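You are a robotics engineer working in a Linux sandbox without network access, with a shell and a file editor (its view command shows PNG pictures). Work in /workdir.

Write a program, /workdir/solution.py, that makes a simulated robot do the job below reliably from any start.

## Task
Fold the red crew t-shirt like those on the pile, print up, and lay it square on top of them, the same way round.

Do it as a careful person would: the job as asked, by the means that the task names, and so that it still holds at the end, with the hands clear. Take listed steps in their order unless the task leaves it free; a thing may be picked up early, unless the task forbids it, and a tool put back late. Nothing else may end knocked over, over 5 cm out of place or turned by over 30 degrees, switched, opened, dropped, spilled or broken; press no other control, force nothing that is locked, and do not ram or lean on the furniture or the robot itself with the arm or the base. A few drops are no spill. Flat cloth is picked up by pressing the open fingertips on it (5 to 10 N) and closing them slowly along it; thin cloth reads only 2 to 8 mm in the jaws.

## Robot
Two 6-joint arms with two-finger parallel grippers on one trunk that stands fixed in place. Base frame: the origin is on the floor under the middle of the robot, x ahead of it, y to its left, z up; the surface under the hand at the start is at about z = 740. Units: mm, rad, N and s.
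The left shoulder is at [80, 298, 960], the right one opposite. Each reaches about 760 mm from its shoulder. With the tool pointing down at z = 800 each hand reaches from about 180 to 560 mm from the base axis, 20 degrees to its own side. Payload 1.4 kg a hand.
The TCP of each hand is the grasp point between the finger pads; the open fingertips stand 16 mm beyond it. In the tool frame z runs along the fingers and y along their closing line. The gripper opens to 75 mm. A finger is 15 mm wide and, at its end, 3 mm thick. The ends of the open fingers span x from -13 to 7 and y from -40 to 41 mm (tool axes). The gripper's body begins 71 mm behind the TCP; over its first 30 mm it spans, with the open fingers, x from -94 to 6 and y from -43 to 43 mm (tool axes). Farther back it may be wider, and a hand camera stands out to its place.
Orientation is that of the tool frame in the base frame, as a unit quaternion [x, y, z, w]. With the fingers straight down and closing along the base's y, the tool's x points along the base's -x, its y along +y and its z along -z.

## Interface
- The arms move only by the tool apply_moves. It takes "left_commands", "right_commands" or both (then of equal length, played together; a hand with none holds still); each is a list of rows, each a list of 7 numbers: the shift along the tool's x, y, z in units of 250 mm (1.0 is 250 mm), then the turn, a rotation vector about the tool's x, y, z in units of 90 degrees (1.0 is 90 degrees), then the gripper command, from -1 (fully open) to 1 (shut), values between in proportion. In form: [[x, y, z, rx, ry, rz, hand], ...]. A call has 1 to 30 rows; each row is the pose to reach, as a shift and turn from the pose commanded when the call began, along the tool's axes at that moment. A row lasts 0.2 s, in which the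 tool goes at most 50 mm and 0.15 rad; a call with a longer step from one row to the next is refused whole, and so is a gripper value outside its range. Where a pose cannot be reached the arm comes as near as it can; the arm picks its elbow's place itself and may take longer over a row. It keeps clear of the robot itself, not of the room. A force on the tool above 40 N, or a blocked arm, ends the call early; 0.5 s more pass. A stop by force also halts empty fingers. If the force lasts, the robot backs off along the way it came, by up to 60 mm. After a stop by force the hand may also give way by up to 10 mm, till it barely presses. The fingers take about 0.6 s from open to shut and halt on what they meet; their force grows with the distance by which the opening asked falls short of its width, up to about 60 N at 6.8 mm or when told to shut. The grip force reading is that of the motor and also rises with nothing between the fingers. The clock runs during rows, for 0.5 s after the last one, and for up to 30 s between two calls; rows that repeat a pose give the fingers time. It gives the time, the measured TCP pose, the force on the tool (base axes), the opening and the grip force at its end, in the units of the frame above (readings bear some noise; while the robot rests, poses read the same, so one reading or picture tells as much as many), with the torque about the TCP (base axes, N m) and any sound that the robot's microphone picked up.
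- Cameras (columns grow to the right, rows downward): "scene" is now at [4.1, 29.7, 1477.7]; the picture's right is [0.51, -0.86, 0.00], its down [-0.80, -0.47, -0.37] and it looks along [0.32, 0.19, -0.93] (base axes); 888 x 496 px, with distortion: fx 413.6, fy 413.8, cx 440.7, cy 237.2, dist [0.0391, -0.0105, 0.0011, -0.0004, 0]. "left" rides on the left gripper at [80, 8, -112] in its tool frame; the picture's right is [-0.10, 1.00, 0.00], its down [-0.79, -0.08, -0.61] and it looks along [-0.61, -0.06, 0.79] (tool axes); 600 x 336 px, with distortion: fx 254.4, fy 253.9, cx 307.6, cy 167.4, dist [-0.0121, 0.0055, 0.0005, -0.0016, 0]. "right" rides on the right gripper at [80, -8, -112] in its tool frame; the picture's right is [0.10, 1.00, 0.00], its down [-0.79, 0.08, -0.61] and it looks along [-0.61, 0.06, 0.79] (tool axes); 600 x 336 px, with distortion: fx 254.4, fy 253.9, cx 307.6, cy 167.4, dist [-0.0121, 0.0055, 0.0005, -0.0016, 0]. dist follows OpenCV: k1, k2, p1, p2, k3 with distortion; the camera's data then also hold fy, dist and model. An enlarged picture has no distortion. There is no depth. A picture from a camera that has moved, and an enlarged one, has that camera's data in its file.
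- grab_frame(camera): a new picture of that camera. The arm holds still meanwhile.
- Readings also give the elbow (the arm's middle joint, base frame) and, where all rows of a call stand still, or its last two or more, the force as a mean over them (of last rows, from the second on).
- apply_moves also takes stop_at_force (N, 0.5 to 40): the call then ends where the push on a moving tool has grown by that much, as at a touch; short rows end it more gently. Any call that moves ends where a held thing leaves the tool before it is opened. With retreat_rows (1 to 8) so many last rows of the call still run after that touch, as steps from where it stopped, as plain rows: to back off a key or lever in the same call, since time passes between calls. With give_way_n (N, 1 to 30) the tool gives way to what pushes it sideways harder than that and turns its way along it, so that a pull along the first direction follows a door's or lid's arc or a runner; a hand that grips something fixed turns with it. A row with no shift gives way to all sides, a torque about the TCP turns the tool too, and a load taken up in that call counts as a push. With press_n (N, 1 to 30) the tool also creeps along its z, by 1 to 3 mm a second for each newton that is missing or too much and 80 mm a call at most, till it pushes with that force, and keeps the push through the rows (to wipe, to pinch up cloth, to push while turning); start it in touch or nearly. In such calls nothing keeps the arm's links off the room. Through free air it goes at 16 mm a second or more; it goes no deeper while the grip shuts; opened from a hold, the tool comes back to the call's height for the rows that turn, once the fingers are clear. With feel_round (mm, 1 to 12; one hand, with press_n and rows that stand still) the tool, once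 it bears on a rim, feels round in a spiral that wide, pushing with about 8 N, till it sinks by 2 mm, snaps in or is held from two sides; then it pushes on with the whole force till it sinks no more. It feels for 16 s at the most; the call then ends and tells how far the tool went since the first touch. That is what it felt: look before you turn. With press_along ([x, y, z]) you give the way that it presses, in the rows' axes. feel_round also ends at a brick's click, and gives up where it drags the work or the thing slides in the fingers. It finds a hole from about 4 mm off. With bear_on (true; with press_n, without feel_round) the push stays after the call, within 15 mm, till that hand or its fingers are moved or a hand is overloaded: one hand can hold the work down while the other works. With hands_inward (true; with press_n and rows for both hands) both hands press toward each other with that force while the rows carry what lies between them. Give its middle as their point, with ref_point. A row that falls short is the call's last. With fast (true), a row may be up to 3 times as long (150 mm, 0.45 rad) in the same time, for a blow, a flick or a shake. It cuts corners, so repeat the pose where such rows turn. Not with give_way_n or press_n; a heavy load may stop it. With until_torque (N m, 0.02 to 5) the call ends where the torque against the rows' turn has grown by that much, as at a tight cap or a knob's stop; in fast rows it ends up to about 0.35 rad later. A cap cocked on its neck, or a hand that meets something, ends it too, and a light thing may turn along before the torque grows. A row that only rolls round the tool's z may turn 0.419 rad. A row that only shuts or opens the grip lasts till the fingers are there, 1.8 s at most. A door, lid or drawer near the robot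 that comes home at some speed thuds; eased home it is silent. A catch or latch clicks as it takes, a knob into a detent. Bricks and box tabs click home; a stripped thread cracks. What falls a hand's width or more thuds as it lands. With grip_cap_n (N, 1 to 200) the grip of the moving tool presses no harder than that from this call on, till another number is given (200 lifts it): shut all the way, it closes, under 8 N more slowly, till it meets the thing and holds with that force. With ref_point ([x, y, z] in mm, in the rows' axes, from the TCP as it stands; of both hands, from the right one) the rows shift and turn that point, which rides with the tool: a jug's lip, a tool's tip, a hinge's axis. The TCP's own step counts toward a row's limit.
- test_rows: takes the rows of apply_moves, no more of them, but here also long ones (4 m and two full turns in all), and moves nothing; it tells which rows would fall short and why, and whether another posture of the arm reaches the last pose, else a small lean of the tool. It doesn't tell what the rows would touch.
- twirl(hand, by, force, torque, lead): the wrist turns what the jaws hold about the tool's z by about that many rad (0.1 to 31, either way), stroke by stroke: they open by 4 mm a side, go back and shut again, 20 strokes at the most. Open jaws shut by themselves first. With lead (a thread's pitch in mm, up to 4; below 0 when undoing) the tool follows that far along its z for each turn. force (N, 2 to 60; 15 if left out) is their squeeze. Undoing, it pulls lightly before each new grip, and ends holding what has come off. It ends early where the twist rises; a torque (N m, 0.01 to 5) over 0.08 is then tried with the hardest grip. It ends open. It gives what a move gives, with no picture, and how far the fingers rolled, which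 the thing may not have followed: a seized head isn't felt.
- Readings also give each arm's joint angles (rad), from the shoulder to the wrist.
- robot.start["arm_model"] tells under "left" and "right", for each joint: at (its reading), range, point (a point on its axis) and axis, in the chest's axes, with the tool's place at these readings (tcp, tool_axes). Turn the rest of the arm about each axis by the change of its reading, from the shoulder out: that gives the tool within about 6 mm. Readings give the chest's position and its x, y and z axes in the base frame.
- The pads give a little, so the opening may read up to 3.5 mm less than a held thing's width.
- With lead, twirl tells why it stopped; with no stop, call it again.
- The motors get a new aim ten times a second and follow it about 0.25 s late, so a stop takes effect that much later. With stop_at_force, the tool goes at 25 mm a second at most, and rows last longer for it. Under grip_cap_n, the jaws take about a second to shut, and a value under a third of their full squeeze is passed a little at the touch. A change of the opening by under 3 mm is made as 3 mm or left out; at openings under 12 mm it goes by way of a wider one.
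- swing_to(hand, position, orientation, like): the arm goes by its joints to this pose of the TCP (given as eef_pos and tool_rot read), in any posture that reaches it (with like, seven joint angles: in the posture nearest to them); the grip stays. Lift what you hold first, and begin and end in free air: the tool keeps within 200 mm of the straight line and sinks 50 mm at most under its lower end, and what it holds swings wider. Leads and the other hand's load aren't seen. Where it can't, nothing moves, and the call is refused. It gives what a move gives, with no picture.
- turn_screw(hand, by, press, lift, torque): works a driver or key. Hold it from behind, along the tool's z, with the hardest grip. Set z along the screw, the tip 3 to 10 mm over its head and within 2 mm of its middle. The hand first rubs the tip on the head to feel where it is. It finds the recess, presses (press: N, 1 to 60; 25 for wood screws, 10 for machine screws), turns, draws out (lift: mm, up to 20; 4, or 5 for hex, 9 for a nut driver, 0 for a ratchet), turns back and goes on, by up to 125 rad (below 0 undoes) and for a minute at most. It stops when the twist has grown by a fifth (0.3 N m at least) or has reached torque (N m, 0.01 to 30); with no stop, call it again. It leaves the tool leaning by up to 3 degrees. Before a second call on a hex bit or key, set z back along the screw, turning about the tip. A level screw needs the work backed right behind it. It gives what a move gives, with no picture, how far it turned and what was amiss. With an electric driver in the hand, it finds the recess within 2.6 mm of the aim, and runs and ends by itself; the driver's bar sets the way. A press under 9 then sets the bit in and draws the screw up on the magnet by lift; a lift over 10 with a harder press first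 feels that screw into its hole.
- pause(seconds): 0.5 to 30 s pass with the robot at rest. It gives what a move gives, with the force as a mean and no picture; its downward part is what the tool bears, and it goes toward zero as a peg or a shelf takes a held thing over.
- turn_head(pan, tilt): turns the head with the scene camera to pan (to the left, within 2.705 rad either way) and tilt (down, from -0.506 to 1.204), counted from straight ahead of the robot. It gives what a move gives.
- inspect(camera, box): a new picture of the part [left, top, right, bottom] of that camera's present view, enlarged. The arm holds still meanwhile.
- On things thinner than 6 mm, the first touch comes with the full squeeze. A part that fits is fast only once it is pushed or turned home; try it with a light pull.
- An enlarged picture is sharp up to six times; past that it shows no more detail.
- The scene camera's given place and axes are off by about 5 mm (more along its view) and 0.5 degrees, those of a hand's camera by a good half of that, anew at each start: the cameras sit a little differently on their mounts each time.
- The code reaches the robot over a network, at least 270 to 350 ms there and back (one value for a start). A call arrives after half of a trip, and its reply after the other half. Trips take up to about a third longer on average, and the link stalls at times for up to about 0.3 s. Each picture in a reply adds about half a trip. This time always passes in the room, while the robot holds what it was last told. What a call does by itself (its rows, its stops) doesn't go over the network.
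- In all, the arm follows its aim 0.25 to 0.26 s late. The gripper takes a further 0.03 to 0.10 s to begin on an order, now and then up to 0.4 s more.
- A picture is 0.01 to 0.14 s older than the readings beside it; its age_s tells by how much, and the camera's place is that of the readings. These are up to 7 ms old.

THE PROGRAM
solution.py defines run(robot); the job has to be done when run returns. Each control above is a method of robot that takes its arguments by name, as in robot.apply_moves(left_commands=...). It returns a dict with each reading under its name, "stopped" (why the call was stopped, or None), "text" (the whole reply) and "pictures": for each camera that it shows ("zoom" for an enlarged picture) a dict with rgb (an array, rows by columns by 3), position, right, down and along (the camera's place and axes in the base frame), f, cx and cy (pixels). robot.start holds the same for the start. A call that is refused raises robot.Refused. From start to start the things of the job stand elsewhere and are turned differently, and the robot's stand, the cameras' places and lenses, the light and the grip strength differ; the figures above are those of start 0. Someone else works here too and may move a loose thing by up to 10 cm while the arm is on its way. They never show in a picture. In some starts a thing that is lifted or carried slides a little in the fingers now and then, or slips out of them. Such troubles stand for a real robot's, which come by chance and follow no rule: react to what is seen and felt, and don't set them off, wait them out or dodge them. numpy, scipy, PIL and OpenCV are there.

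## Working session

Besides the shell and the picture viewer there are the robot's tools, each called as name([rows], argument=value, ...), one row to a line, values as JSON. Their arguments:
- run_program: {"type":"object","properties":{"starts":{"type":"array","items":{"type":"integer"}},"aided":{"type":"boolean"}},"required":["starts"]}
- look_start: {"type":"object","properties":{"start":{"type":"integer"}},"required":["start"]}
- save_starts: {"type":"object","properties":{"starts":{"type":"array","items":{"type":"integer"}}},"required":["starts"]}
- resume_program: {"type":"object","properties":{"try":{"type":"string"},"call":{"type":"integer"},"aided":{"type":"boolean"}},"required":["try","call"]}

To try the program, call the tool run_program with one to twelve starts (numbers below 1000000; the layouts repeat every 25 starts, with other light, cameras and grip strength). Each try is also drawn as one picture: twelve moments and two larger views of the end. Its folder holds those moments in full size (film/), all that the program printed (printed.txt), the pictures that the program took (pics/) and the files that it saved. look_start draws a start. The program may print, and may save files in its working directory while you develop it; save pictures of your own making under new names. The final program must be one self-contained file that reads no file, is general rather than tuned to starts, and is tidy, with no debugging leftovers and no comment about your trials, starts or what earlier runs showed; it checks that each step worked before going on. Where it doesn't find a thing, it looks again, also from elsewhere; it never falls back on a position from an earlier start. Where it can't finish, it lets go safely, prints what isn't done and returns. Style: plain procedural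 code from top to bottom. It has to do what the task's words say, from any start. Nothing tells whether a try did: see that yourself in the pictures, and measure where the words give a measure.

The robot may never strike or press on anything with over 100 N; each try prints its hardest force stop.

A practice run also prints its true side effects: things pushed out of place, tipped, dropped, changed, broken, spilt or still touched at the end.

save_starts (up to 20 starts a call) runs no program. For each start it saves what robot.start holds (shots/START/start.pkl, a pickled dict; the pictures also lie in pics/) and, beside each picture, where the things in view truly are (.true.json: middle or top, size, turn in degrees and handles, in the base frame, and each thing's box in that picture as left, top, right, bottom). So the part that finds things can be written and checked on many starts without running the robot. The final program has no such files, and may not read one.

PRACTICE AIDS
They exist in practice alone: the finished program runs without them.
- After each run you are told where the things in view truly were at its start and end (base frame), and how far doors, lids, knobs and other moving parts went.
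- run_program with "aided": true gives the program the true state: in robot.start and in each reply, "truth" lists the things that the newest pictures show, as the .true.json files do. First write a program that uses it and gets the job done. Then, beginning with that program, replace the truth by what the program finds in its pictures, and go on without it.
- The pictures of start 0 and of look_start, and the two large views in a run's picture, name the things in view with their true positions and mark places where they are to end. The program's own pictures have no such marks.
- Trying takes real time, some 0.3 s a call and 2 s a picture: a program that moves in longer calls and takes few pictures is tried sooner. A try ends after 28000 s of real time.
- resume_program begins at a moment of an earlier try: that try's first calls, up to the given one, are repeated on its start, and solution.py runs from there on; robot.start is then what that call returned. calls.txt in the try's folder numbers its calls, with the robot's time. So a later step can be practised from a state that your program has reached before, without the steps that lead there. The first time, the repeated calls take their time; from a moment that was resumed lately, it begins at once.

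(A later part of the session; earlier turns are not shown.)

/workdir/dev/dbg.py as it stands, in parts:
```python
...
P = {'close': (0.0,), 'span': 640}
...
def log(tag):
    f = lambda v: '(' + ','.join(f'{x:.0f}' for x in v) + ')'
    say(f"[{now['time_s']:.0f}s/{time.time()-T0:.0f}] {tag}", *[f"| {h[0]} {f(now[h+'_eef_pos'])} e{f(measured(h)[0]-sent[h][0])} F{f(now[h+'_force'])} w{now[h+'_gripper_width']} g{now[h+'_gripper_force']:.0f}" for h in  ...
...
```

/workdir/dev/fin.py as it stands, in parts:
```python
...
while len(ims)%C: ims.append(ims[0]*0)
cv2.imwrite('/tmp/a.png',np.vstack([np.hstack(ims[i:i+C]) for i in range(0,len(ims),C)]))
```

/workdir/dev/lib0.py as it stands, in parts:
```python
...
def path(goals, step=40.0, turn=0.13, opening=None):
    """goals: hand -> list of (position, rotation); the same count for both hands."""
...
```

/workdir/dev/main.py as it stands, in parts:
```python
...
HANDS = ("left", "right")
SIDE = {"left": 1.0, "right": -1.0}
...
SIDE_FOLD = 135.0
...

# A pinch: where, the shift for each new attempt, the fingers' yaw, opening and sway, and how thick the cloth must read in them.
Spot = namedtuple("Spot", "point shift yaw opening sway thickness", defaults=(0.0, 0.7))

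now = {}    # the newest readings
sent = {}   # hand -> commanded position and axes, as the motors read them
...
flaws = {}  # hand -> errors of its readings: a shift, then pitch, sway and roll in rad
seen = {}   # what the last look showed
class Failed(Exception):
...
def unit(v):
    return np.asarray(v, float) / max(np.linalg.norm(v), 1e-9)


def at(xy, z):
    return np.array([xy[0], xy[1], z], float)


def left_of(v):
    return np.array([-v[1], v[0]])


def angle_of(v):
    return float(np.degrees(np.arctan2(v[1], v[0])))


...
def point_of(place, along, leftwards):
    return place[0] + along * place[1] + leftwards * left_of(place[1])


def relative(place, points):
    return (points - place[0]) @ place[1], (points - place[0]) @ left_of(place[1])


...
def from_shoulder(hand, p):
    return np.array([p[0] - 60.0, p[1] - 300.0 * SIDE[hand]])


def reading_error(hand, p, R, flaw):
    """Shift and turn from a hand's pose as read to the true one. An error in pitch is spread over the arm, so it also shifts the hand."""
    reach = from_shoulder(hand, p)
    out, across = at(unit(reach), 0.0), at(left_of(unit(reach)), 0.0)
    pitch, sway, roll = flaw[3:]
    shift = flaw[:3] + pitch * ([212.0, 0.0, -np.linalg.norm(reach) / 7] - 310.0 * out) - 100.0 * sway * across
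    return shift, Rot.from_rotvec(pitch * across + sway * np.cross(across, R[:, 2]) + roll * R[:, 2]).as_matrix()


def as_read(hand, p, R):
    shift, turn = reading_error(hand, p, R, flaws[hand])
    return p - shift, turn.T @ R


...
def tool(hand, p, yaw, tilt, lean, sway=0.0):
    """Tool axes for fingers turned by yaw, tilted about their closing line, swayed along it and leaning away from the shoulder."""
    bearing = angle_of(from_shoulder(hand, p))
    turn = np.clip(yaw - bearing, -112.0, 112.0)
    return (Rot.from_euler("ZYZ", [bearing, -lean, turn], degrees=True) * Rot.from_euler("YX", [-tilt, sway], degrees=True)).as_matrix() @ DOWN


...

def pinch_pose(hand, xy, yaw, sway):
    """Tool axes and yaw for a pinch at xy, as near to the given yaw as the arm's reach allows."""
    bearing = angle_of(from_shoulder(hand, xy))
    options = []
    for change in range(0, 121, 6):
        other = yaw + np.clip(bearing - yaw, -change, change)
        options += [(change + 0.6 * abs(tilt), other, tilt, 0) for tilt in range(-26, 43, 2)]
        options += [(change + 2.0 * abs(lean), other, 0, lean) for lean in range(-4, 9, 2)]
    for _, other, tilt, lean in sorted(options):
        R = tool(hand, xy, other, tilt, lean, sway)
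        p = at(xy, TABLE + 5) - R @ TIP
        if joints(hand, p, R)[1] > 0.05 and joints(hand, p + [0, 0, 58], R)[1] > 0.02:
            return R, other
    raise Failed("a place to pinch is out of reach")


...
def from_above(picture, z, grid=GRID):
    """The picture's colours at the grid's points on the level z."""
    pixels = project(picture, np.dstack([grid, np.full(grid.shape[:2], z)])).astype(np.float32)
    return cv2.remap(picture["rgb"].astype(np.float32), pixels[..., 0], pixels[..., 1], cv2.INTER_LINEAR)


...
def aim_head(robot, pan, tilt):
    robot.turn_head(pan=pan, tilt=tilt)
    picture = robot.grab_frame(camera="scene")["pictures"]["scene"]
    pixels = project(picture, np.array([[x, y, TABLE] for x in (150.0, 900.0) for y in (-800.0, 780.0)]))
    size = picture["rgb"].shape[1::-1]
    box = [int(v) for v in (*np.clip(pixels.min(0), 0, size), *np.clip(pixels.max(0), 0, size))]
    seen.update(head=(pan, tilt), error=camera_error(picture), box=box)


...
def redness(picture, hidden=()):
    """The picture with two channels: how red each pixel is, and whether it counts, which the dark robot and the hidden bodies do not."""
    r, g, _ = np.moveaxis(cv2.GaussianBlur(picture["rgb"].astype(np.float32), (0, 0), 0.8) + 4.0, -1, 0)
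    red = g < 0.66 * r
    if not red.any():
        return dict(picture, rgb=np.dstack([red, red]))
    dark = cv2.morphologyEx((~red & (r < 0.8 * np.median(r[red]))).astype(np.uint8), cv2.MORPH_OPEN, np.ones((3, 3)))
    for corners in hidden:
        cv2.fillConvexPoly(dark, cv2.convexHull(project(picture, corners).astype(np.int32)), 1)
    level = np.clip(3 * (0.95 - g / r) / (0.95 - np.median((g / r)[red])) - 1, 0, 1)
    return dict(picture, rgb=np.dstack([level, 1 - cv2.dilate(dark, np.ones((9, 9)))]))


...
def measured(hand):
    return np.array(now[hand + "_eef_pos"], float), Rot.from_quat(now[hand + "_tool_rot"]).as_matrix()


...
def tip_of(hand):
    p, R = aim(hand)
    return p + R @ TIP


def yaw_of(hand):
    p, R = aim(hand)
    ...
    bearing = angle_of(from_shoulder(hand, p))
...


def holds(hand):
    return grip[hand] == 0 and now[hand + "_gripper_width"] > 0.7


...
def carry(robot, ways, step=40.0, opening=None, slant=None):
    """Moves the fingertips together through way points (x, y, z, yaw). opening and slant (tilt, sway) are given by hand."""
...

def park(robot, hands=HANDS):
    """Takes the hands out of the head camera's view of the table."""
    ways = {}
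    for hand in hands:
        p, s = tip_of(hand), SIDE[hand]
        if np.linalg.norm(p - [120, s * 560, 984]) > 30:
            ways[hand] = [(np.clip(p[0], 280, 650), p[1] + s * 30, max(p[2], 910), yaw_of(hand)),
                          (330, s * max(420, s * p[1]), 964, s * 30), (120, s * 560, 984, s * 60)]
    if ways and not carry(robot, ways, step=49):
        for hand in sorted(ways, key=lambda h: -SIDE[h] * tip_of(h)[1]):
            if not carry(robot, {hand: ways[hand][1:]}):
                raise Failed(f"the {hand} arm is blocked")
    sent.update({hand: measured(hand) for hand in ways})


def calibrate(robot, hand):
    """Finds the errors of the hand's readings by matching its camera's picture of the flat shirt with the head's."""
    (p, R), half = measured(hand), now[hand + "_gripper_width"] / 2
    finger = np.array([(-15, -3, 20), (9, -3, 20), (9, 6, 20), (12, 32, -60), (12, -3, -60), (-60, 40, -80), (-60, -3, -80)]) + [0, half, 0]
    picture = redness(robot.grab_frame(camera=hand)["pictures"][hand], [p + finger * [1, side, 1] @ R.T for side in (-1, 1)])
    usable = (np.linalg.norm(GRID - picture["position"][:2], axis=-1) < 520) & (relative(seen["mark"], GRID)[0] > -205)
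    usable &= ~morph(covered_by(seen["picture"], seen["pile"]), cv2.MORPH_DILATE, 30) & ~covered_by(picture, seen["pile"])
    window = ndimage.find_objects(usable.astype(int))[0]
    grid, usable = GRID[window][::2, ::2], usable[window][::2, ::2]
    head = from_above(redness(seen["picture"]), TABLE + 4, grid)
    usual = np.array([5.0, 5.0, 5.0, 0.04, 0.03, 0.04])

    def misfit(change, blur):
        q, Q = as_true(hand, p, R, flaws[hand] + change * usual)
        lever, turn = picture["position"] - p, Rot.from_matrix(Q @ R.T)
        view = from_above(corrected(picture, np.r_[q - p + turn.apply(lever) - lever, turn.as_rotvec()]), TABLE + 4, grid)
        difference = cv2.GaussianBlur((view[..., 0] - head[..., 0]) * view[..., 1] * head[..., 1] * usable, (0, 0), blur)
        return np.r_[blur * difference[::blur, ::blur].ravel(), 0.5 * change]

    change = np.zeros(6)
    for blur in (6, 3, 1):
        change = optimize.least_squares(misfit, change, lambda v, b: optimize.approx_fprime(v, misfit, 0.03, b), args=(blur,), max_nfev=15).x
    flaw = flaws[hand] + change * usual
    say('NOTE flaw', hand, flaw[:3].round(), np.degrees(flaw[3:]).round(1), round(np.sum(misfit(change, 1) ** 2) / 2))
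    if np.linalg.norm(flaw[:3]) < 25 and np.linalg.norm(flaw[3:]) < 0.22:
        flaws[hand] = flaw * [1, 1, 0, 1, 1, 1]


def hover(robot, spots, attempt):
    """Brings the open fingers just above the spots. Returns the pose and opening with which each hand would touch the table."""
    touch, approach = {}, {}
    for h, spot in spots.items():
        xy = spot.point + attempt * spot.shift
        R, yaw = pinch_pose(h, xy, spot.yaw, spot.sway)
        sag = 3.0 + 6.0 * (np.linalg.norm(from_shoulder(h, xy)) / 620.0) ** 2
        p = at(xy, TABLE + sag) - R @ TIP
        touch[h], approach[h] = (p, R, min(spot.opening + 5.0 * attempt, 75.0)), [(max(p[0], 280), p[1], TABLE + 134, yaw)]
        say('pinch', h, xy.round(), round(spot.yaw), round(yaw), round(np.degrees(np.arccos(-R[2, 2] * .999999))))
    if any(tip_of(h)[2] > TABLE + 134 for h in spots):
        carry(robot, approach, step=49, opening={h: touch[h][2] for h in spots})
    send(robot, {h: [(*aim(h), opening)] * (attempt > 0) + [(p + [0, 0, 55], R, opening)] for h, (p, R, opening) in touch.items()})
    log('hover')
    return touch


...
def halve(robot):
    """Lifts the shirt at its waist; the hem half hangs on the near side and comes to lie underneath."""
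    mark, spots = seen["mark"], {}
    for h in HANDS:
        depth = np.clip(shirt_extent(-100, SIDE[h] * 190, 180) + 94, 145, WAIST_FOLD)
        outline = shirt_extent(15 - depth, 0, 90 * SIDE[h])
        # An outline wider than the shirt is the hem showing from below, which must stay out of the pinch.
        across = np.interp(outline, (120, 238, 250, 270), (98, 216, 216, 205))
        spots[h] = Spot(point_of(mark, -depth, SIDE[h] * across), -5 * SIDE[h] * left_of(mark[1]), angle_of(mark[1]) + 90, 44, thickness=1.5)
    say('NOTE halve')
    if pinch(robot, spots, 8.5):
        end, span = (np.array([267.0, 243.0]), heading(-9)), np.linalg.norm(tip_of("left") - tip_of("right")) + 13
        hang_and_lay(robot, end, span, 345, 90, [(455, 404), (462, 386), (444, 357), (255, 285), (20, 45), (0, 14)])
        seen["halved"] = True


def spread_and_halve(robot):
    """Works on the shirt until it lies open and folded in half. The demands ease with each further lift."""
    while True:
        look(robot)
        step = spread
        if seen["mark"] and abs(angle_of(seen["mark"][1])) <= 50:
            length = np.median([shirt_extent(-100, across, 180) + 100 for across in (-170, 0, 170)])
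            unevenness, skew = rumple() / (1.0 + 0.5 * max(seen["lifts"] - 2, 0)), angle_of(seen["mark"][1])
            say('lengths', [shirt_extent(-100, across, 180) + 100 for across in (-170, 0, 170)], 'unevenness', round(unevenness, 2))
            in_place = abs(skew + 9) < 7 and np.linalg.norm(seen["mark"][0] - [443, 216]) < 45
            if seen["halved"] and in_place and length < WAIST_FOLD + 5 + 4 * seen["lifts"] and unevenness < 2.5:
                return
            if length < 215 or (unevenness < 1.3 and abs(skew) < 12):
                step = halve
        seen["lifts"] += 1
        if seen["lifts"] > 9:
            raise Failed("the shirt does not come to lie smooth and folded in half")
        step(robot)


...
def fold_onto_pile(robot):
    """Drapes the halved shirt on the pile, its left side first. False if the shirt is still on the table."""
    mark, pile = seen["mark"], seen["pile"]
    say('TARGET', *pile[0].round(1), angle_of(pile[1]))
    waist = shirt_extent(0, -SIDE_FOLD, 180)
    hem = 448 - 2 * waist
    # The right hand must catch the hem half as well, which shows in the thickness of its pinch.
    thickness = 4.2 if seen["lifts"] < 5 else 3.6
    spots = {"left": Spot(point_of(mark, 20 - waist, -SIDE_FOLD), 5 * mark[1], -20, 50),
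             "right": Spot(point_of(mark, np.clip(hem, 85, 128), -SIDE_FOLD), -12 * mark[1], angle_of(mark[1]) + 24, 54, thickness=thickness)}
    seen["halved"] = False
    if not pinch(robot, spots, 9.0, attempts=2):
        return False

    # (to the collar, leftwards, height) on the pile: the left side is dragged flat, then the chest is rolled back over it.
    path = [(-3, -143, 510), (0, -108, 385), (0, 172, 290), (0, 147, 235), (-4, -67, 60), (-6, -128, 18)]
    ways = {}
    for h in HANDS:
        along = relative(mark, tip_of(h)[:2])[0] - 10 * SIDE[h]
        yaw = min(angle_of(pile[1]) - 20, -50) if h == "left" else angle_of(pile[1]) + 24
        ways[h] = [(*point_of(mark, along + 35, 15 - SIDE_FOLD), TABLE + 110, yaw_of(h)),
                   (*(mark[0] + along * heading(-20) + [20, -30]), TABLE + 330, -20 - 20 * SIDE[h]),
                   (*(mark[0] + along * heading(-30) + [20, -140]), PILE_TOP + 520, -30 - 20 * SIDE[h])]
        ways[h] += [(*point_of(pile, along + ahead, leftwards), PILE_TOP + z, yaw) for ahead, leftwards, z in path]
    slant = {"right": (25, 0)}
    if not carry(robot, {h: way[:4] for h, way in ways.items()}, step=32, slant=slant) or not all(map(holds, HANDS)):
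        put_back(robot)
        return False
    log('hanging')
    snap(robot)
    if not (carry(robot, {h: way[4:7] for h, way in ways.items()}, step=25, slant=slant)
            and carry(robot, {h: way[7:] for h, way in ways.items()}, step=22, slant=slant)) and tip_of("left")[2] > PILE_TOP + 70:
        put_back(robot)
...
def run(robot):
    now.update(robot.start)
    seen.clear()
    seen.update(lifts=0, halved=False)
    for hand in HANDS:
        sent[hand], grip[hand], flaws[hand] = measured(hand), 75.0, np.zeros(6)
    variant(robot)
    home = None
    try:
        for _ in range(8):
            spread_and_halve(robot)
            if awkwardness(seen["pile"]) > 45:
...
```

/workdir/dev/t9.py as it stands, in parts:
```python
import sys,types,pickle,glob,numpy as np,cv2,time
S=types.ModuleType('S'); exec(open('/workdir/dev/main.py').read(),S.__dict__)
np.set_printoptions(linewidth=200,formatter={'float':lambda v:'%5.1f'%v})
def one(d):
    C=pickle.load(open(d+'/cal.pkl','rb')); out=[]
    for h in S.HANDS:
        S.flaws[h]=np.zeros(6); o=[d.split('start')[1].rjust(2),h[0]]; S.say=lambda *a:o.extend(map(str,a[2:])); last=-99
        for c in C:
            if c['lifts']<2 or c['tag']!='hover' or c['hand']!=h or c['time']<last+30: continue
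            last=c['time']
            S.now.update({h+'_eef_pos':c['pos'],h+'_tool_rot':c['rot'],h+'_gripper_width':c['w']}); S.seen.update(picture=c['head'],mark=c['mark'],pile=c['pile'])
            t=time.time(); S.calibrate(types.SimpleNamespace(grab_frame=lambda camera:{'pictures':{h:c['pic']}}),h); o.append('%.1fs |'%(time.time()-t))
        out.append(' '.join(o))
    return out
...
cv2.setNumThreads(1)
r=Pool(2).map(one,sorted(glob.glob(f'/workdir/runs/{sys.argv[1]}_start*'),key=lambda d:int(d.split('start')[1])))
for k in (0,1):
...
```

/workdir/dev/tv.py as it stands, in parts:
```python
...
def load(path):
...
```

```bash
cd /workdir; cat runs/019_start0/log.txt
```

```text
-20 4 15 [(32.0, [('l', '2'), ('r', '4')]), (32.0, [('l', '2'), ('r', '5')])]
-20 4 30 [(44.0, [('l', '2'), ('r', '5')]), (44.0, [('l', '2'), ('r', '6')])]
0 0 15 [(12.0, [('l', '6'), ('r', '5')]), (12.0, [('l', '6'), ('r', '5')])]
0 0 30 [(20.0, [('l', '6'), ('r', '6')]), (32.0, [('l', '6'), ('r', '6')])]
12 0 15 [(24.0, [('l', '6'), ('r', '5')]), (24.0, [('l', '6'), ('r', '5')])]
12 0 30 [(32.0, [('l', '6'), ('r', '5')]), (44.0, [('l', '6'), ('r', '5')])]
25 0 15 [(36.0, [('l', '6'), ('r', '5')]), (32.0, [('l', '6'), ('r', '5')])]
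25 0 30 [(44.0, [('l', '6'), ('r', '5')]), (52.0, [('l', '6'), ('r', '6')])]
-45 12 15 [(84.0, []), (72.0, [('l', '6'), ('r', '6')])]
-45 12 30 [(80.0, [('l', '6'), ('r', '6')]), (80.0, [('l', '6'), ('r', '6')])]
-55 16 15 [(84.0, []), (84.0, [])]
-55 16 30 [(84.0, []), (84.0, [])]
```

```bash
cd /workdir; cat > dev/relief.py <<'E'
import pickle,numpy as np,cv2,sys,glob,re,types
S=types.ModuleType('S'); exec(open('/workdir/dev/main.py').read(),S.__dict__); S.say=lambda *a:None
ims=[]
for d in sorted(glob.glob(f'/workdir/runs/{sys.argv[1]}_start*'),key=lambda d:int(d.split('start')[1])):
    C=pickle.load(open(d+'/cal.pkl','rb')); c=[c for c in C if c['hand']=='right' and c['pos'][0]>450][0]; m=c['mark']
    A,L=np.meshgrid(np.arange(220,-210,-1.3),np.arange(290,-290,-1.3),indexing='ij'); G=m[0]+A[...,None]*m[1]+L[...,None]*S.left_of(m[1])
    v=S.from_above(c['head'],746,G); r=np.log(cv2.GaussianBlur(v[...,0],(0,0),1.5)+8); mk=(v[...,0]>1.6*v[...,1]).astype(np.float32)
    base=cv2.GaussianBlur(r*mk,(0,0),40)/(cv2.GaussianBlur(mk,(0,0),40)+1e-3)
    im=np.repeat(np.clip(140+700*(r-base),0,255).astype(np.uint8)[...,None],3,2).copy()
    T=open(d+'/log.txt').read().split('TARGET')[1]; p=np.array([float(x) for x in re.search(r'pinch right \[(.*?)\]',T).group(1).split()]); a,l=S.relative(m,p)
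    cv2.circle(im,(int((290-l)/1.3),int((220-a)/1.3)),3,(0,0,255),-1)
    cv2.putText(im,d.split('start')[1]+' '+re.search(r'raised.* w([\d.]+)',T).group(1),(4,18),0,.6,(255,0,0),2); ims.append(im)
while len(ims)%3: ims.append(ims[0]*0)
cv2.imwrite('/tmp/a.png',np.vstack([np.hstack(ims[i:i+3]) for i in range(0,len(ims),3)]))
E
python3 dev/relief.py 018
```

```text
(no output)
```

View /tmp/a.png

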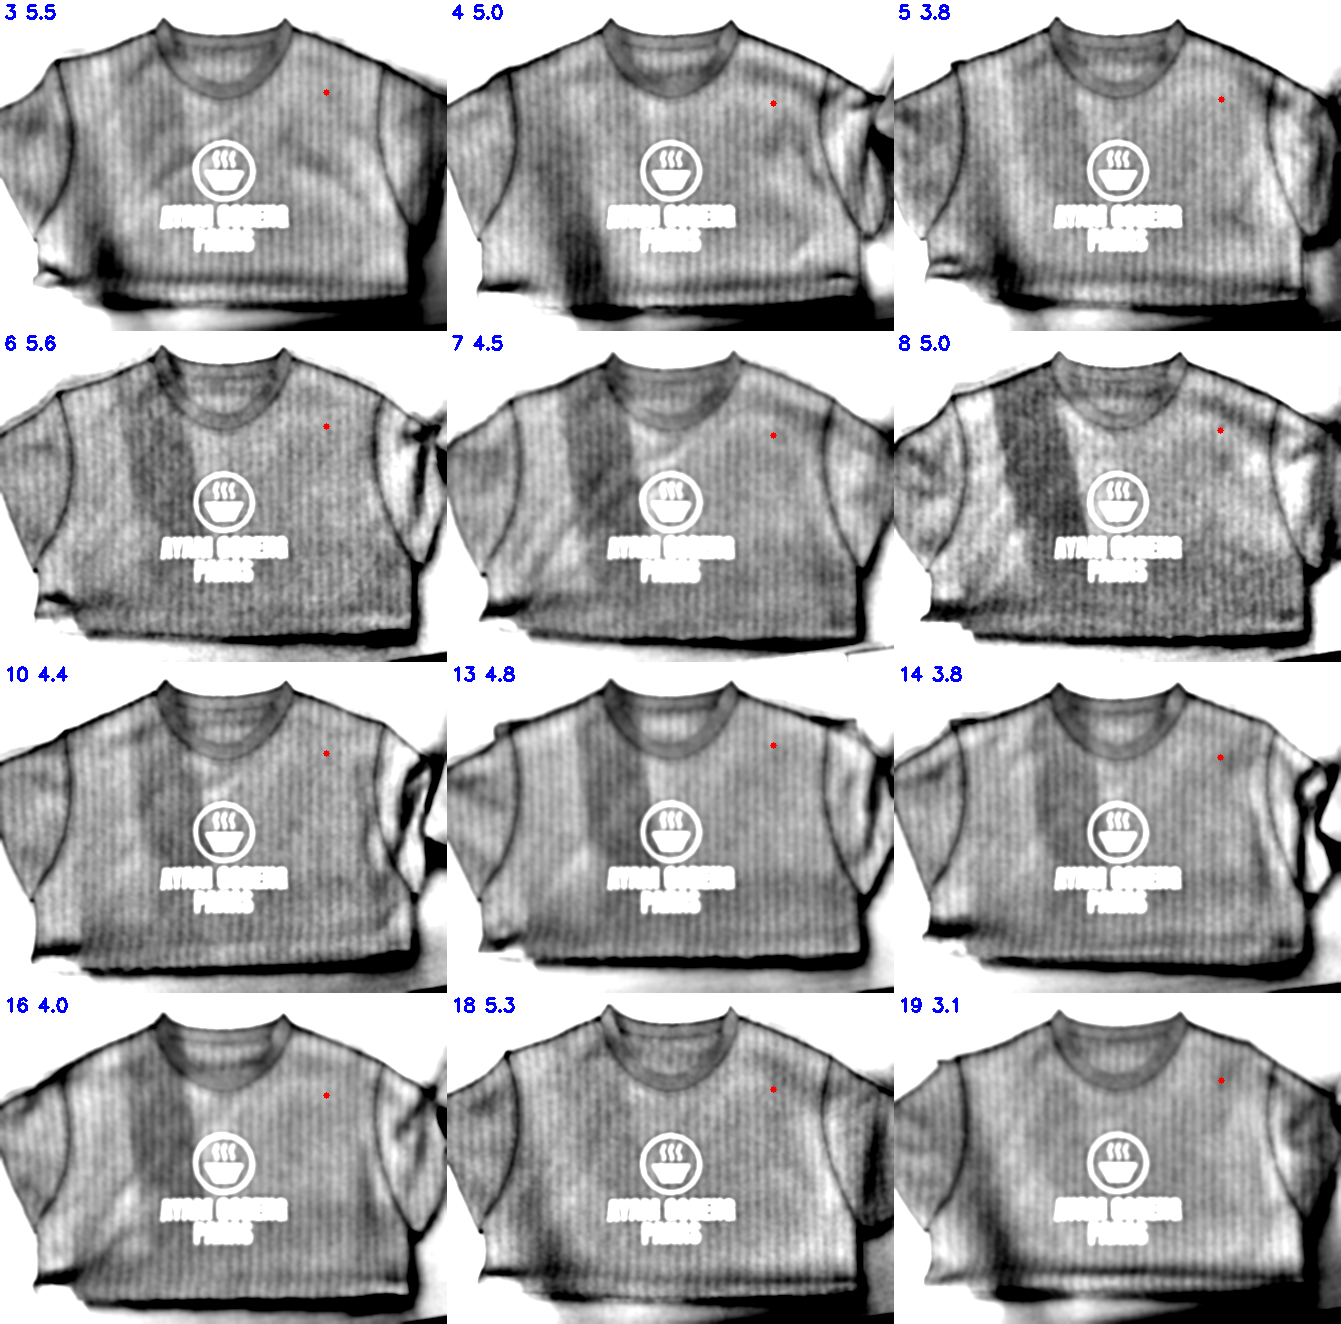

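```bash
cd /workdir; cat > dev/t9.py <<'E'
import sys,types,pickle,glob,numpy as np,cv2,time
sys.path.insert(0,'/workdir/dev')
from tv import load
src=open('/workdir/dev/main.py').read().replace("        difference = cv2","        globals()['IM']=(np.dstack([head[...,0],view[...,0],view[...,0]])*(60+190*view[...,1]*head[...,1]*usable)[...,None]).astype(np.uint8)\n        difference = cv2")
S=types.ModuleType('S'); exec(src,S.__dict__)
np.set_printoptions(linewidth=200,formatter={'float':lambda v:'%5.1f'%v})
def one(d):
    C=pickle.load(open(d+'/cal.pkl','rb')); out=[]; ims=[]
    for h in S.HANDS:
        S.flaws[h]=np.zeros(6); o=[d.split('start')[1].rjust(2),h[0]]; S.say=lambda *a:o.extend(map(str,a[2:]))
        for c,f in list(zip([c for c in C if c['hand']==h],sorted(glob.glob(f'{d}/pics/*_{h}.png'))[1:]))[:2]:
            pic=load(f)
            S.now.update({h+'_eef_pos':c['pos'],h+'_tool_rot':c['rot'],h+'_gripper_width':c['w']}); S.seen.update(picture=c['head'],mark=c['mark'],pile=c['pile'])
            t=time.time(); S.calibrate(types.SimpleNamespace(grab_frame=lambda camera:{'pictures':{h:pic}}),h); o.append('%.1fs |'%(time.time()-t))
        ims+=[cv2.resize(pic['rgb'][:,:,::-1],(340,220)),cv2.resize(S.IM,(320,220))]
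        out.append(' '.join(o))
    return out+[np.hstack(ims)]
from multiprocessing import Pool
cv2.setNumThreads(1)
ds=sorted(glob.glob(f'/workdir/runs/{sys.argv[1]}_start*'),key=lambda d:int(d.split('start')[1]))
if len(sys.argv)>2: ds=[d for d in ds if d.split('start')[1] in sys.argv[2].split(',')]
r=Pool(2).map(one,ds)
for k in (0,1):
    for o in r: print(o[k])
cv2.imwrite('/tmp/a.png',np.vstack([o[2] for o in r]))
E
python3 dev/t9.py 018 3,5,8
```

```text
 3 l [  1.0   0.0   1.0] [ -3.4   0.8  -1.5] 1 2.4s | [ -7.0  10.0   1.0] [ -4.1   0.2  -1.8] 4 2.5s |
 5 l [  1.0  -0.0  -1.0] [ -0.7   0.3  -3.8] 1 2.6s | [  2.0  10.0   1.0] [ -0.2   0.4  -4.6] 2 2.9s |
 8 l [  1.0  -3.0  -2.0] [ -0.1   1.9   2.2] 1 1.3s | [ -1.0  -4.0  -6.0] [  2.4   1.3   2.9] 71 1.1s |
 3 r [  3.0   1.0   1.0] [ -1.4  -0.1  -1.3] 0 1.8s | [  3.0   9.0  -4.0] [ -1.0   3.5  -0.7] 26 2.5s |
 5 r [  7.0  -2.0  -0.0] [  1.5   2.5   0.2] 1 2.6s | [  5.0   4.0  -5.0] [  2.1   3.0  -1.2] 17 2.4s |
 8 r [  6.0  -2.0   1.0] [ -0.3   0.8  -1.5] 1 1.2s | [  4.0   0.0   1.0] [  1.8   0.9  -1.8] 13 1.4s |
```

View /tmp/a.png

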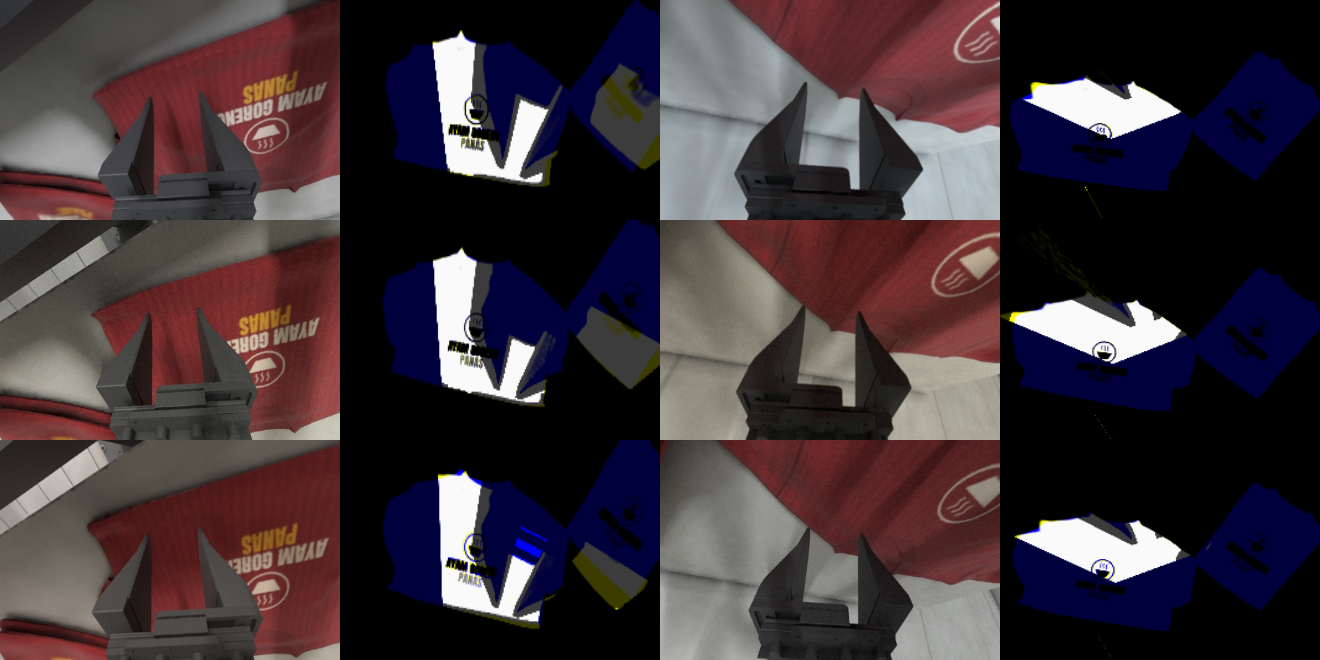

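```bash
cd /workdir; cp dev/main.py dev/main18.py; cat > /tmp/ed.py <<'E'
s=open('/workdir/dev/main.py').read()
def rep(a,b,n=1):
    global s
    assert s.count(a)>=1,a
    assert n==0 or s.count(a)==n,(a,s.count(a))
    s=s.replace(a,b)
rep('''    picture = redness(robot.grab_frame(camera=hand)["pictures"][hand], [p + finger * [1, side, 1] @ R.T for side in (-1, 1)])
''','''    palm = np.array([(x, y, -66) for x in (10, -60) for y in (-50, 50)])
    picture = redness(robot.grab_frame(camera=hand)["pictures"][hand], [p + part @ R.T for part in (finger, finger * [1, -1, 1], palm)])
''')
rep("axis=-1) < 520)","axis=-1) < 370)")
open('/workdir/dev/main.py','w').write(s)
E
python3 /tmp/ed.py; python3 dev/t9.py 018; python3 dev/t9.py 018 8,14 >/dev/null
```

```text
 3 l [  1.0  -0.0   1.0] [ -3.4   0.8  -1.6] 1 1.9s | [ -1.0   2.0  -1.0] [ -1.9   0.2  -1.8] 2 1.7s |
 4 l [  0.0   3.0   2.0] [ -1.5  -0.2  -1.9] 2 1.6s | [  4.0   5.0  -2.0] [ -1.8   0.9  -0.8] 2 1.4s |
 5 l [  3.0   0.0  -1.0] [ -0.6   0.6  -4.2] 1 2.1s | [  4.0   4.0  -1.0] [  0.7  -0.3  -5.4] 1 1.8s |
 6 l [  0.0  -3.0  -3.0] [  0.9   2.6   2.9] 2 1.5s | [  5.0   1.0   2.0] [  2.6   1.3   3.1] 1 1.6s |
 7 l [ -0.0   2.0  -0.0] [ -0.4   1.0   1.5] 1 2.0s | [  2.0   4.0   4.0] [  0.7  -0.8   0.5] 4 1.6s |
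 8 l [  1.0  -3.0  -2.0] [ -0.2   2.1   2.0] 1 1.5s | [  6.0  -1.0  -1.0] [  1.6   2.9   0.8] 1 1.8s |
10 l [  2.0  -1.0  -3.0] [ -0.7   2.0   2.0] 3 1.6s | [  2.0  -1.0   2.0] [  0.2  -1.2   2.8] 3 1.8s |
13 l [  2.0   1.0   0.0] [  0.2   0.6  -1.7] 1 1.3s | [  6.0   2.0  -3.0] [  0.2   0.7  -1.1] 3 2.0s |
14 l [  1.0   1.0   1.0] [ -0.6   0.7   1.2] 0 1.5s | [  4.0  -0.0  -1.0] [ -1.1   0.4   1.8] 2 1.7s |
16 l [  5.0   2.0   2.0] [ -2.7   0.6  -2.1] 1 1.8s | [ -0.0   1.0   2.0] [ -2.1   0.8  -1.8] 2 2.2s |
18 l [  0.0  -1.0  -1.0] [  2.0   1.0   0.9] 1 1.2s | [  9.0   2.0  -1.0] [  3.3  -0.4   0.3] 1 1.3s |
19 l [  2.0  -2.0  -2.0] [ -0.0   2.1   4.0] 1 2.3s | [  7.0   1.0   1.0] [  0.7   1.0   3.0] 1 2.0s |
 3 r [  2.0   2.0  -0.0] [ -1.3   0.3  -1.0] 0 1.0s | [  6.0   1.0  -5.0] [ -1.6   1.9  -1.2] 2 2.0s |
 4 r [  7.0   1.0   1.0] [ -2.1   1.6  -0.2] 1 0.9s | [  2.0   1.0  -2.0] [ -1.7   2.6  -0.7] 1 2.5s |
 5 r [  9.0  -2.0  -2.0] [  1.3   2.5  -0.2] 1 1.5s | [  6.0   1.0  -5.0] [  2.2   2.6  -0.9] 1 2.2s |
 6 r [ -0.0   0.0  -1.0] [ -0.1  -0.6   0.7] 3 0.9s | [  2.0  -2.0  -6.0] [ -0.2   0.2   2.7] 1 2.2s |
 7 r [  3.0  -1.0  -1.0] [ -1.1   0.8   2.5] 1 1.0s | [  4.0   2.0  -5.0] [ -1.4   2.8   2.4] 2 2.1s |
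 8 r [  4.0  -3.0  -0.0] [ -1.1   1.4  -1.4] 1 1.4s | [  2.0  -3.0  -1.0] [  0.8   1.2  -2.5] 1 1.6s |
10 r [  3.0  -2.0  -1.0] [  0.2   0.6   0.9] 0 1.0s | [  4.0   6.0  -7.0] [  0.1   2.5   0.8] 2 2.5s |
13 r [  2.0   0.0   0.0] [ -0.2   0.7   0.7] 1 0.9s | [  3.0   1.0  -3.0] [  0.3   1.0  -0.0] 1 1.4s |
14 r [  7.0  -1.0  -3.0] [  3.9   2.6   1.1] 1 2.0s | [  3.0   0.0  -3.0] [  6.8   1.3   0.1] 1 2.8s |
16 r [  7.0  -5.0  -1.0] [  1.5   3.1   2.9] 1 1.6s | [  7.0  -2.0  -4.0] [  2.6   2.2   3.8] 1 2.2s |
18 r [  4.0   2.0  -1.0] [ -1.0   0.3   2.2] 0 2.2s | [  2.0   2.0  -7.0] [ -2.4   1.3   2.3] 2 2.7s |
19 r [  1.0   1.0   1.0] [ -0.8  -0.0   0.2] 0 1.4s | [  3.0   2.0  -6.0] [ -0.5   0.5   0.1] 2 2.5s |
```

View /tmp/a.png

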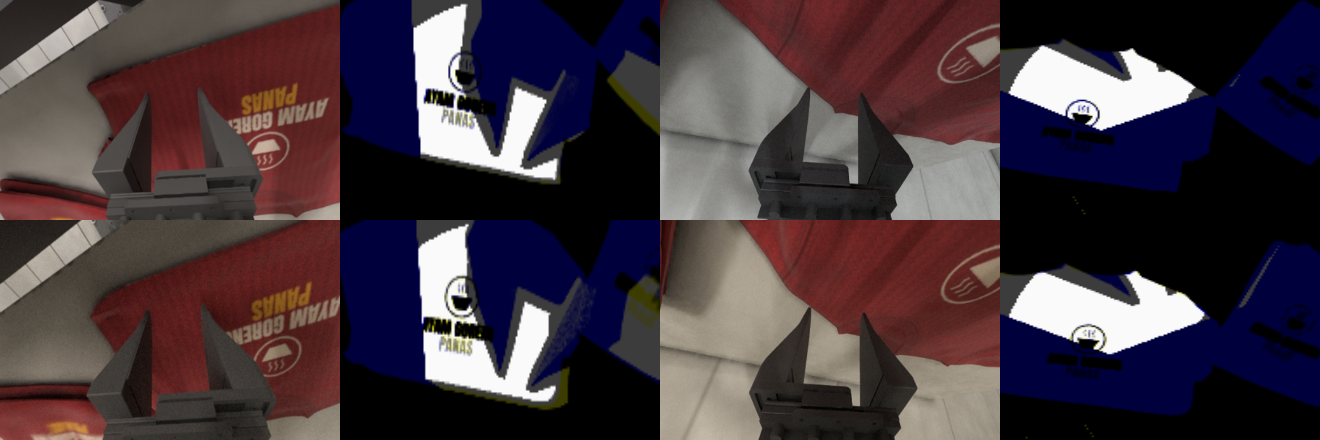

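```bash
cd /workdir; grep -E "^rumple|^lengths|NOTE (halve|spread|put)|TARGET|^pinch|raised" runs/018_start16/log.txt | uniq | cut -c1-140 | tail -42; ls runs/018_start16/pics/*zoom.png | xargs -n1 basename | tr '\n' ' '; cat dev/tops.py | head -20
```

```text
[120s/1567] raised | l (259,120,766) e(-0,0,-0) F(1,-1,2) w4.3 g53 | r (466,78,768) e(-3,-2,-12) F(7,7,1) w5.0 g44
NOTE put back
rumple [433.76 182.26] -7 creases 10204.0 shoulders 142.0 neck 189.0 seams 182.0
lengths [185.0, 179.0, 179.0] unevenness 3.4
NOTE halve
pinch left [288. 417.] 83 83 0
pinch right [271.  40.] 83 83 0
pinch left [288. 417.] 83 83 0
pinch right [271.  40.] 83 83 0
[153s/1842] raised | l (284,404,773) e(4,-2,1) F(2,0,-2) w3.2 g54 | r (260,48,773) e(2,-4,-5) F(0,0,-0) w4.3 g54
rumple [450.2  208.32] -9 creases 7400.0 shoulders 128.0 neck 151.0 seams 238.0
lengths [208.0, 183.0, 191.0] unevenness 1.64
TARGET 506.2 -269.6 -37.32469043798889
pinch left [258. 102.] -20 -20 6
pinch right [513.  62.] 15 15 22
pinch left [258. 102.] -20 -20 6
pinch right [513.  62.] 15 15 22
[191s/2187] raised | l (270,114,798) e(0,0,0) F(0,-0,-0) w0.0 g14 | r (494,70,793) e(0,0,0) F(4,5,-1) w0.0 g3
pinch left [263. 101.] -20 -20 4
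pinch right [501.  64.] 15 15 20
[200s/2466] raised | l (277,114,765) e(-1,0,-6) F(2,-2,3) w5.4 g50 | r (481,81,767) e(-4,8,-13) F(1,2,3) w5.4 g49
NOTE put back
rumple [438.09 190.34] -11 creases 13252.0 shoulders 111.0 neck 169.0 seams 190.0
lengths [169.0, 181.0, 177.0] unevenness 2.94
NOTE halve
pinch left [312. 434.] 79 79 0
pinch right [264.  52.] 79 79 0
pinch left [312. 434.] 79 79 0
pinch right [264.  52.] 79 79 0
[233s/2907] raised | l (309,421,774) e(3,-2,2) F(2,2,-1) w3.2 g54 | r (251,62,778) e(0,-1,-1) F(-1,-2,-0) w3.6 g54
NOTE spread True
pinch left [288. 394.] 0 0 0
pinch right [297. -11.] 0 0 9
[275s/3305] raised | l (278,383,771) e(-1,-4,-1) F(3,2,-2) w5.0 g54 | r (286,2,779) e(2,3,1) F(1,2,-3) w5.4 g46
NOTE spread True
pinch left [242. 440.] 0 0 14
pinch right [271.  26.] 0 0 9
[319s/3620] raised | l (233,422,774) e(-6,-8,1) F(-0,-1,-1) w6.5 g49 | r (261,40,781) e(5,3,3) F(0,0,-0) w5.8 g45
rumple [333.74 322.07] -25 creases 9956.0 shoulders 163.0 neck 174.0 seams 0.0
lengths [100.0, 112.0, 121.0] unevenness 3.64
NOTE halve
pinch left [244. 473.] 65 65 0
004_zoom.png 008_zoom.png 022_zoom.png 026_zoom.png 044_zoom.png 045_zoom.png 047_zoom.png 055_zoom.png 056_zoom.png 060_zoom.png 084_zoom.png 087_zoom.png 103_zoom.png 106_zoom.png 128_zoom.png 132_zoom.png 147_zoom.png 150_zoom.png 153_zoom.png 156_zoom.png 159_zoom.png 170_zoom.png 174_zoom.png 177_zoom.png 180_zoom.png 183_zoom.png 194_zoom.png 195_zoom.png 198_zoom.png 203_zoom.png 204_zoom.png 207_zoom.png 212_zoom.png import sys,glob,cv2,numpy as np,os
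sys.path.insert(0,'/workdir/dev')
from tv import *
box=[float(v) for v in os.environ.get('B','130,830,-350,500').split(',')]; res=float(os.environ.get('R',1.4)); C=int(os.environ.get('C',3)); Z=float(os.environ.get('Z',744))
fs=[f for p in sys.argv[1:] for f in sorted(glob.glob(f'/workdir/runs/{p}.png'))]
ims=[]
for f in fs:
    c=load(f); im=top(c,Z,*box,res=res,grid=False); r=im[...,2].astype(float); m=r>1.5*im[...,1]+6
    g=170/np.percentile(r[m],80) if m.any() else 1
    im=top(c,Z,*box,res=res,gain=g); cv2.putText(im,f.split('/')[-3][4:]+' '+f.split('/')[-1][:3],(30,30),0,.55,(255,0,0),2); ims.append(im)
while len(ims)%C: ims.append(ims[0]*0)
cv2.imwrite(os.environ.get('O','/tmp/a.png'),np.vstack([np.hstack(ims[i:i+C]) for i in range(0,len(ims),C)]))
```

```bash
cd /workdir; B=150,700,-130,560 R=1.6 python3 dev/tops.py 018_start16/pics/{084,103,128,147,170,194}_zoom
```

```text
(no output)
```

View /tmp/a.png

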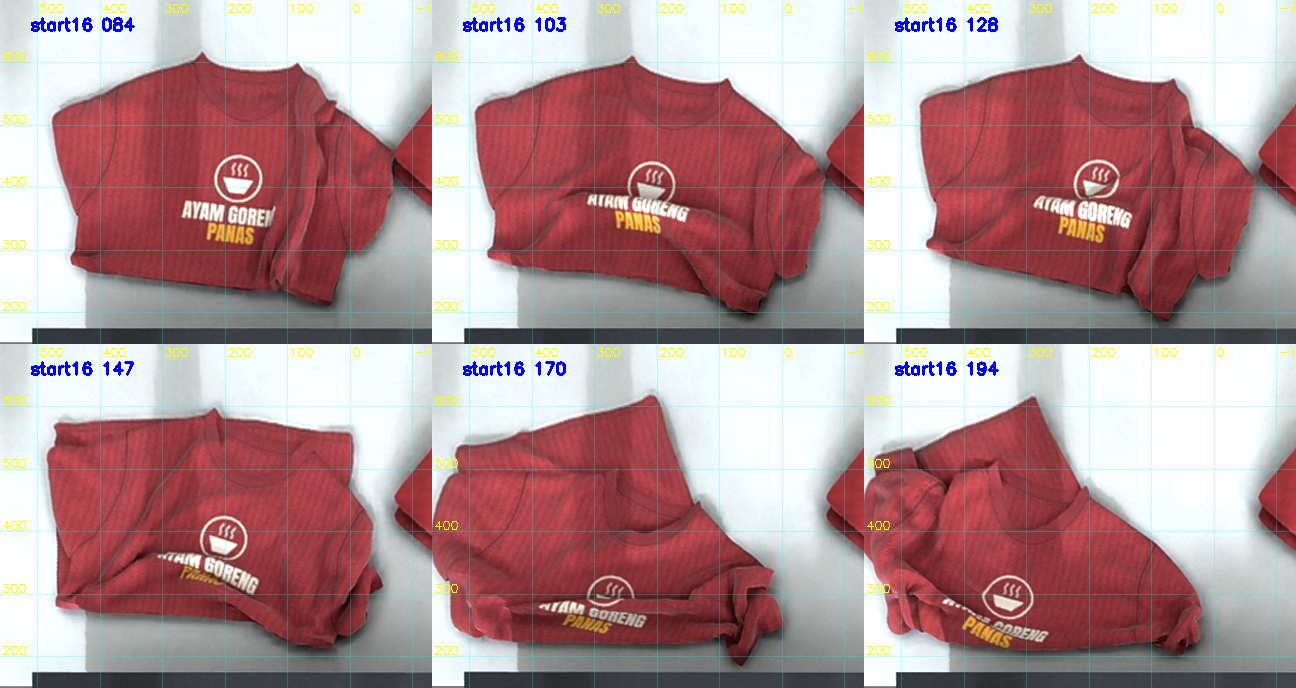

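```bash
cd /workdir; cat > /tmp/ed.py <<'E'
s=open('/workdir/dev/main.py').read()
def rep(a,b,n=1):
    global s
    assert s.count(a)>=1,a
    assert n==0 or s.count(a)==n,(a,s.count(a))
    s=s.replace(a,b)
a=s.index('def reading_error('); b=s.index('def as_read(')
s=s[:a]+'''def reading_error(hand, p, R, flaw):
    """Shift and turn from a hand's pose as read to the true one. Pitch and sway arise behind the fingers, so they also shift them."""
    across = at(left_of(unit(from_shoulder(hand, p))), 0.0)
    pitch, sway, roll = flaw[3] * across, flaw[4] * np.cross(across, R[:, 2]), flaw[5] * R[:, 2]
    shift = flaw[:3] + [212.0 * flaw[3], 0.0, 0.0] + np.cross(320.0 * pitch + 100.0 * sway, R[:, 2])
    return shift, Rot.from_rotvec(pitch + sway + roll).as_matrix()


'''+s[b:]
rep('''the fingers' yaw, opening and sway, and how thick the cloth must read in them.
Spot = namedtuple("Spot", "point shift yaw opening sway thickness", defaults=(0.0, 0.7))''','''the fingers' yaw, opening, tilt and sway, and how thick the cloth must read in them.
Spot = namedtuple("Spot", "point shift yaw opening tilt sway thickness", defaults=(0.0, 0.0, 0.7))''')
rep('''def pinch_pose(hand, xy, yaw, sway):
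    """Tool axes and yaw for a pinch at xy, as near to the given yaw as the arm's reach allows."""''','''def pinch_pose(hand, xy, spot):
    """Tool axes and yaw for a pinch at xy, as near to the spot's yaw and tilt as the arm's reach allows."""''')
rep("other = yaw + np.clip(bearing - yaw, -change, change)","other = spot.yaw + np.clip(bearing - spot.yaw, -change, change)")
rep("0.6 * abs(tilt)","0.6 * abs(tilt - spot.tilt)")
rep("(change + 2.0 * abs(lean), other","(change + 2.0 * abs(lean) + spot.tilt, other")
rep("R = tool(hand, xy, other, tilt, lean, sway)","R = tool(hand, xy, other, tilt, lean, spot.sway)")
rep("pinch_pose(h, xy, spot.yaw, spot.sway)","pinch_pose(h, xy, spot)")
rep("r < 0.8 * np.median","r < 0.72 * np.median")
a=s.index('def park('); b=s.index('def calibrate(')
s=s[:a]+'''def is_parked(hand):
    return np.linalg.norm(tip_of(hand) - [120, SIDE[hand] * 560, 984]) < 40


def park(robot, hands=HANDS):
    """Takes the hands out of the head camera's view of the table; one after the other if they are in each other's way."""
    for group in (hands, ["left"], ["right"], ["left"]):
        ways = {}
        for hand in group:
            p, s = tip_of(hand), SIDE[hand]
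            if not is_parked(hand):
                ways[hand] = [(np.clip(p[0], 280, 650), p[1] + s * 30, max(p[2], 910), yaw_of(hand)),
                              (330, s * max(420, s * p[1]), 964, s * 30), (120, s * 560, 984, s * 60)]
        if ways:
            carry(robot, ways, step=49)
            sent.update({hand: measured(hand) for hand in ways})
        if all(map(is_parked, hands)):
            return
    raise Failed("an arm is blocked")


'''+s[b:]
rep('''    mark, spots = seen["mark"], {}
    for h in HANDS:
        depth = np.clip(shirt''','''    mark, spots, slack = seen["mark"], {}, 13.0
    for h in HANDS:
        depth = np.clip(shirt''')
rep('''(98, 216, 216, 205))
''','''(98, 216, 216, 205))
        if seen["pleated"]:
            slack += np.clip(238 - outline, -15, 50)
''')
rep('tip_of("right")) + 13','tip_of("right")) + slack')
rep('        seen["halved"] = True\n','        seen["pleated"] = False\n')
rep('if seen["halved"] and in_place and','if in_place and not seen["pleated"] and')
rep('seen["halved"] = False','seen["pleated"] = True')
rep('halved=False','pleated=False')
rep("np.array([267.0, 243.0])","np.array([270.0, 243.0])")
rep("hem = 448 - 2 * waist","hem = 442 - 2 * waist")
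rep("Spot(point_of(mark, 20 - waist, -SIDE_FOLD), 5 * mark[1], -20, 50)","Spot(point_of(mark, 24 - waist, -SIDE_FOLD), 5 * mark[1], -42, 50, tilt=12)")
rep("np.clip(hem, 85, 128), -SIDE_FOLD), -12 * mark[1], angle_of(mark[1]) + 24, 54,","np.clip(hem, 85, 120), -SIDE_FOLD), -12 * mark[1], angle_of(mark[1]) + 24, P['b'],")
rep('yaw = min(angle_of(pile[1]) - 20, -50) if h == "left" else angle_of(pile[1]) + 24','yaw = min(angle_of(pile[1]) - 28, -56) if h == "left" else angle_of(pile[1]) + 24')
rep('slant = {"right": (25, 0)}','slant = {"left": (10, 0), "right": (25, 0)}')
open('/workdir/dev/main.py','w').write(s)
E
python3 /tmp/ed.py; grep -n "sent.update" dev/main.py; grep -n "def park" -A16 dev/main17.py | tail -6
```

```text
447:            sent.update({hand: measured(hand) for hand in rows})
487:            sent.update({hand: measured(hand) for hand in ways})
442-                raise Failed(f"the {hand} arm is blocked")
443-    aim.update({hand: measured(hand) for hand in ways})
444-
445-
446-def pinch(robot, spots, force):
447-    """Presses the open fingers on the cloth and shuts them. False, with the hands empty, if it was moved or not caught."""
```

```bash
cd /workdir; grep -E "yaw|slid|disturbed" runs/018_start14/log.txt | uniq | tail -22; cat runs/018_start14/printed.txt; python3 -c "
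import json;print(json.load(open('shots/14/pics/000_scene.true.json')))" 2>/dev/null | cut -c1-1800 || ls shots/14 shots/14/pics
```

```text
   truth {centre: [422, -346, 769], yaw: -80}
disturbed 0.0
   truth {centre: [422, -346, 769], yaw: -80}
   truth {centre: [424, -334, 749], yaw: -82}
   truth {centre: [422, -346, 769], yaw: -80}
   truth {centre: [424, -334, 749], yaw: -82}
   truth {centre: [422, -346, 769], yaw: -80}
   truth {centre: [424, -334, 749], yaw: -82}
disturbed 0.0
NOTE slid [-10.   5.] -1
   truth {centre: [468, -231, 769], yaw: -117}
   truth {centre: [461, -229, 749], yaw: -117}
disturbed 0.0
   truth {centre: [468, -231, 769], yaw: -117}
   truth {centre: [461, -229, 749], yaw: -117}
disturbed 0.0
NOTE slid [ 8. -1.] -5
   truth {centre: [452, -250, 749], yaw: -109}
   truth {centre: [448, -285, 769], yaw: -98}
disturbed 0.0
   truth {centre: [432, -343, 769], yaw: -84}
NOTE slid [13. 12.] -4
Not done: the right arm is blocked
{'time_s': 0.0, 'things': [{'name': 'red crew t-shirt', 'centre': [471.0, 136.0, 757.0], 'corners': [[323.0, -91.0, 749.0], [664.0, 3.0, 754.0], [613.0, 303.0, 746.0], [294.0, 370.0, 746.0]], 'top_z': 803.0, 'own_corners': [[247.0, 280.0, 742.0], [333.0, -87.0, 742.0], [576.0, -51.0, 766.0], [505.0, 316.0, 753.0]], 'lies_open': 0.45, 'neck': [648.0, 140.0, 742.0], 'box': [368, 92, 582, 268]}, {'name': 'folded crew t-shirt', 'centre': [422.0, -346.0, 769.0], 'size': [286.0, 372.0, 20.0], 'yaw': -80.0, 'tilt': 0, 'foot_top_z': [760.0, 779.0], 'box': [623, 198, 779, 383]}, {'name': 'folded crew t-shirt', 'centre': [424.0, -334.0, 749.0], 'size': [286.0, 372.0, 20.0], 'yaw': -82.0, 'tilt': 0, 'foot_top_z': [736.0, 762.0], 'box': [611, 206, 717, 388]}]}
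```

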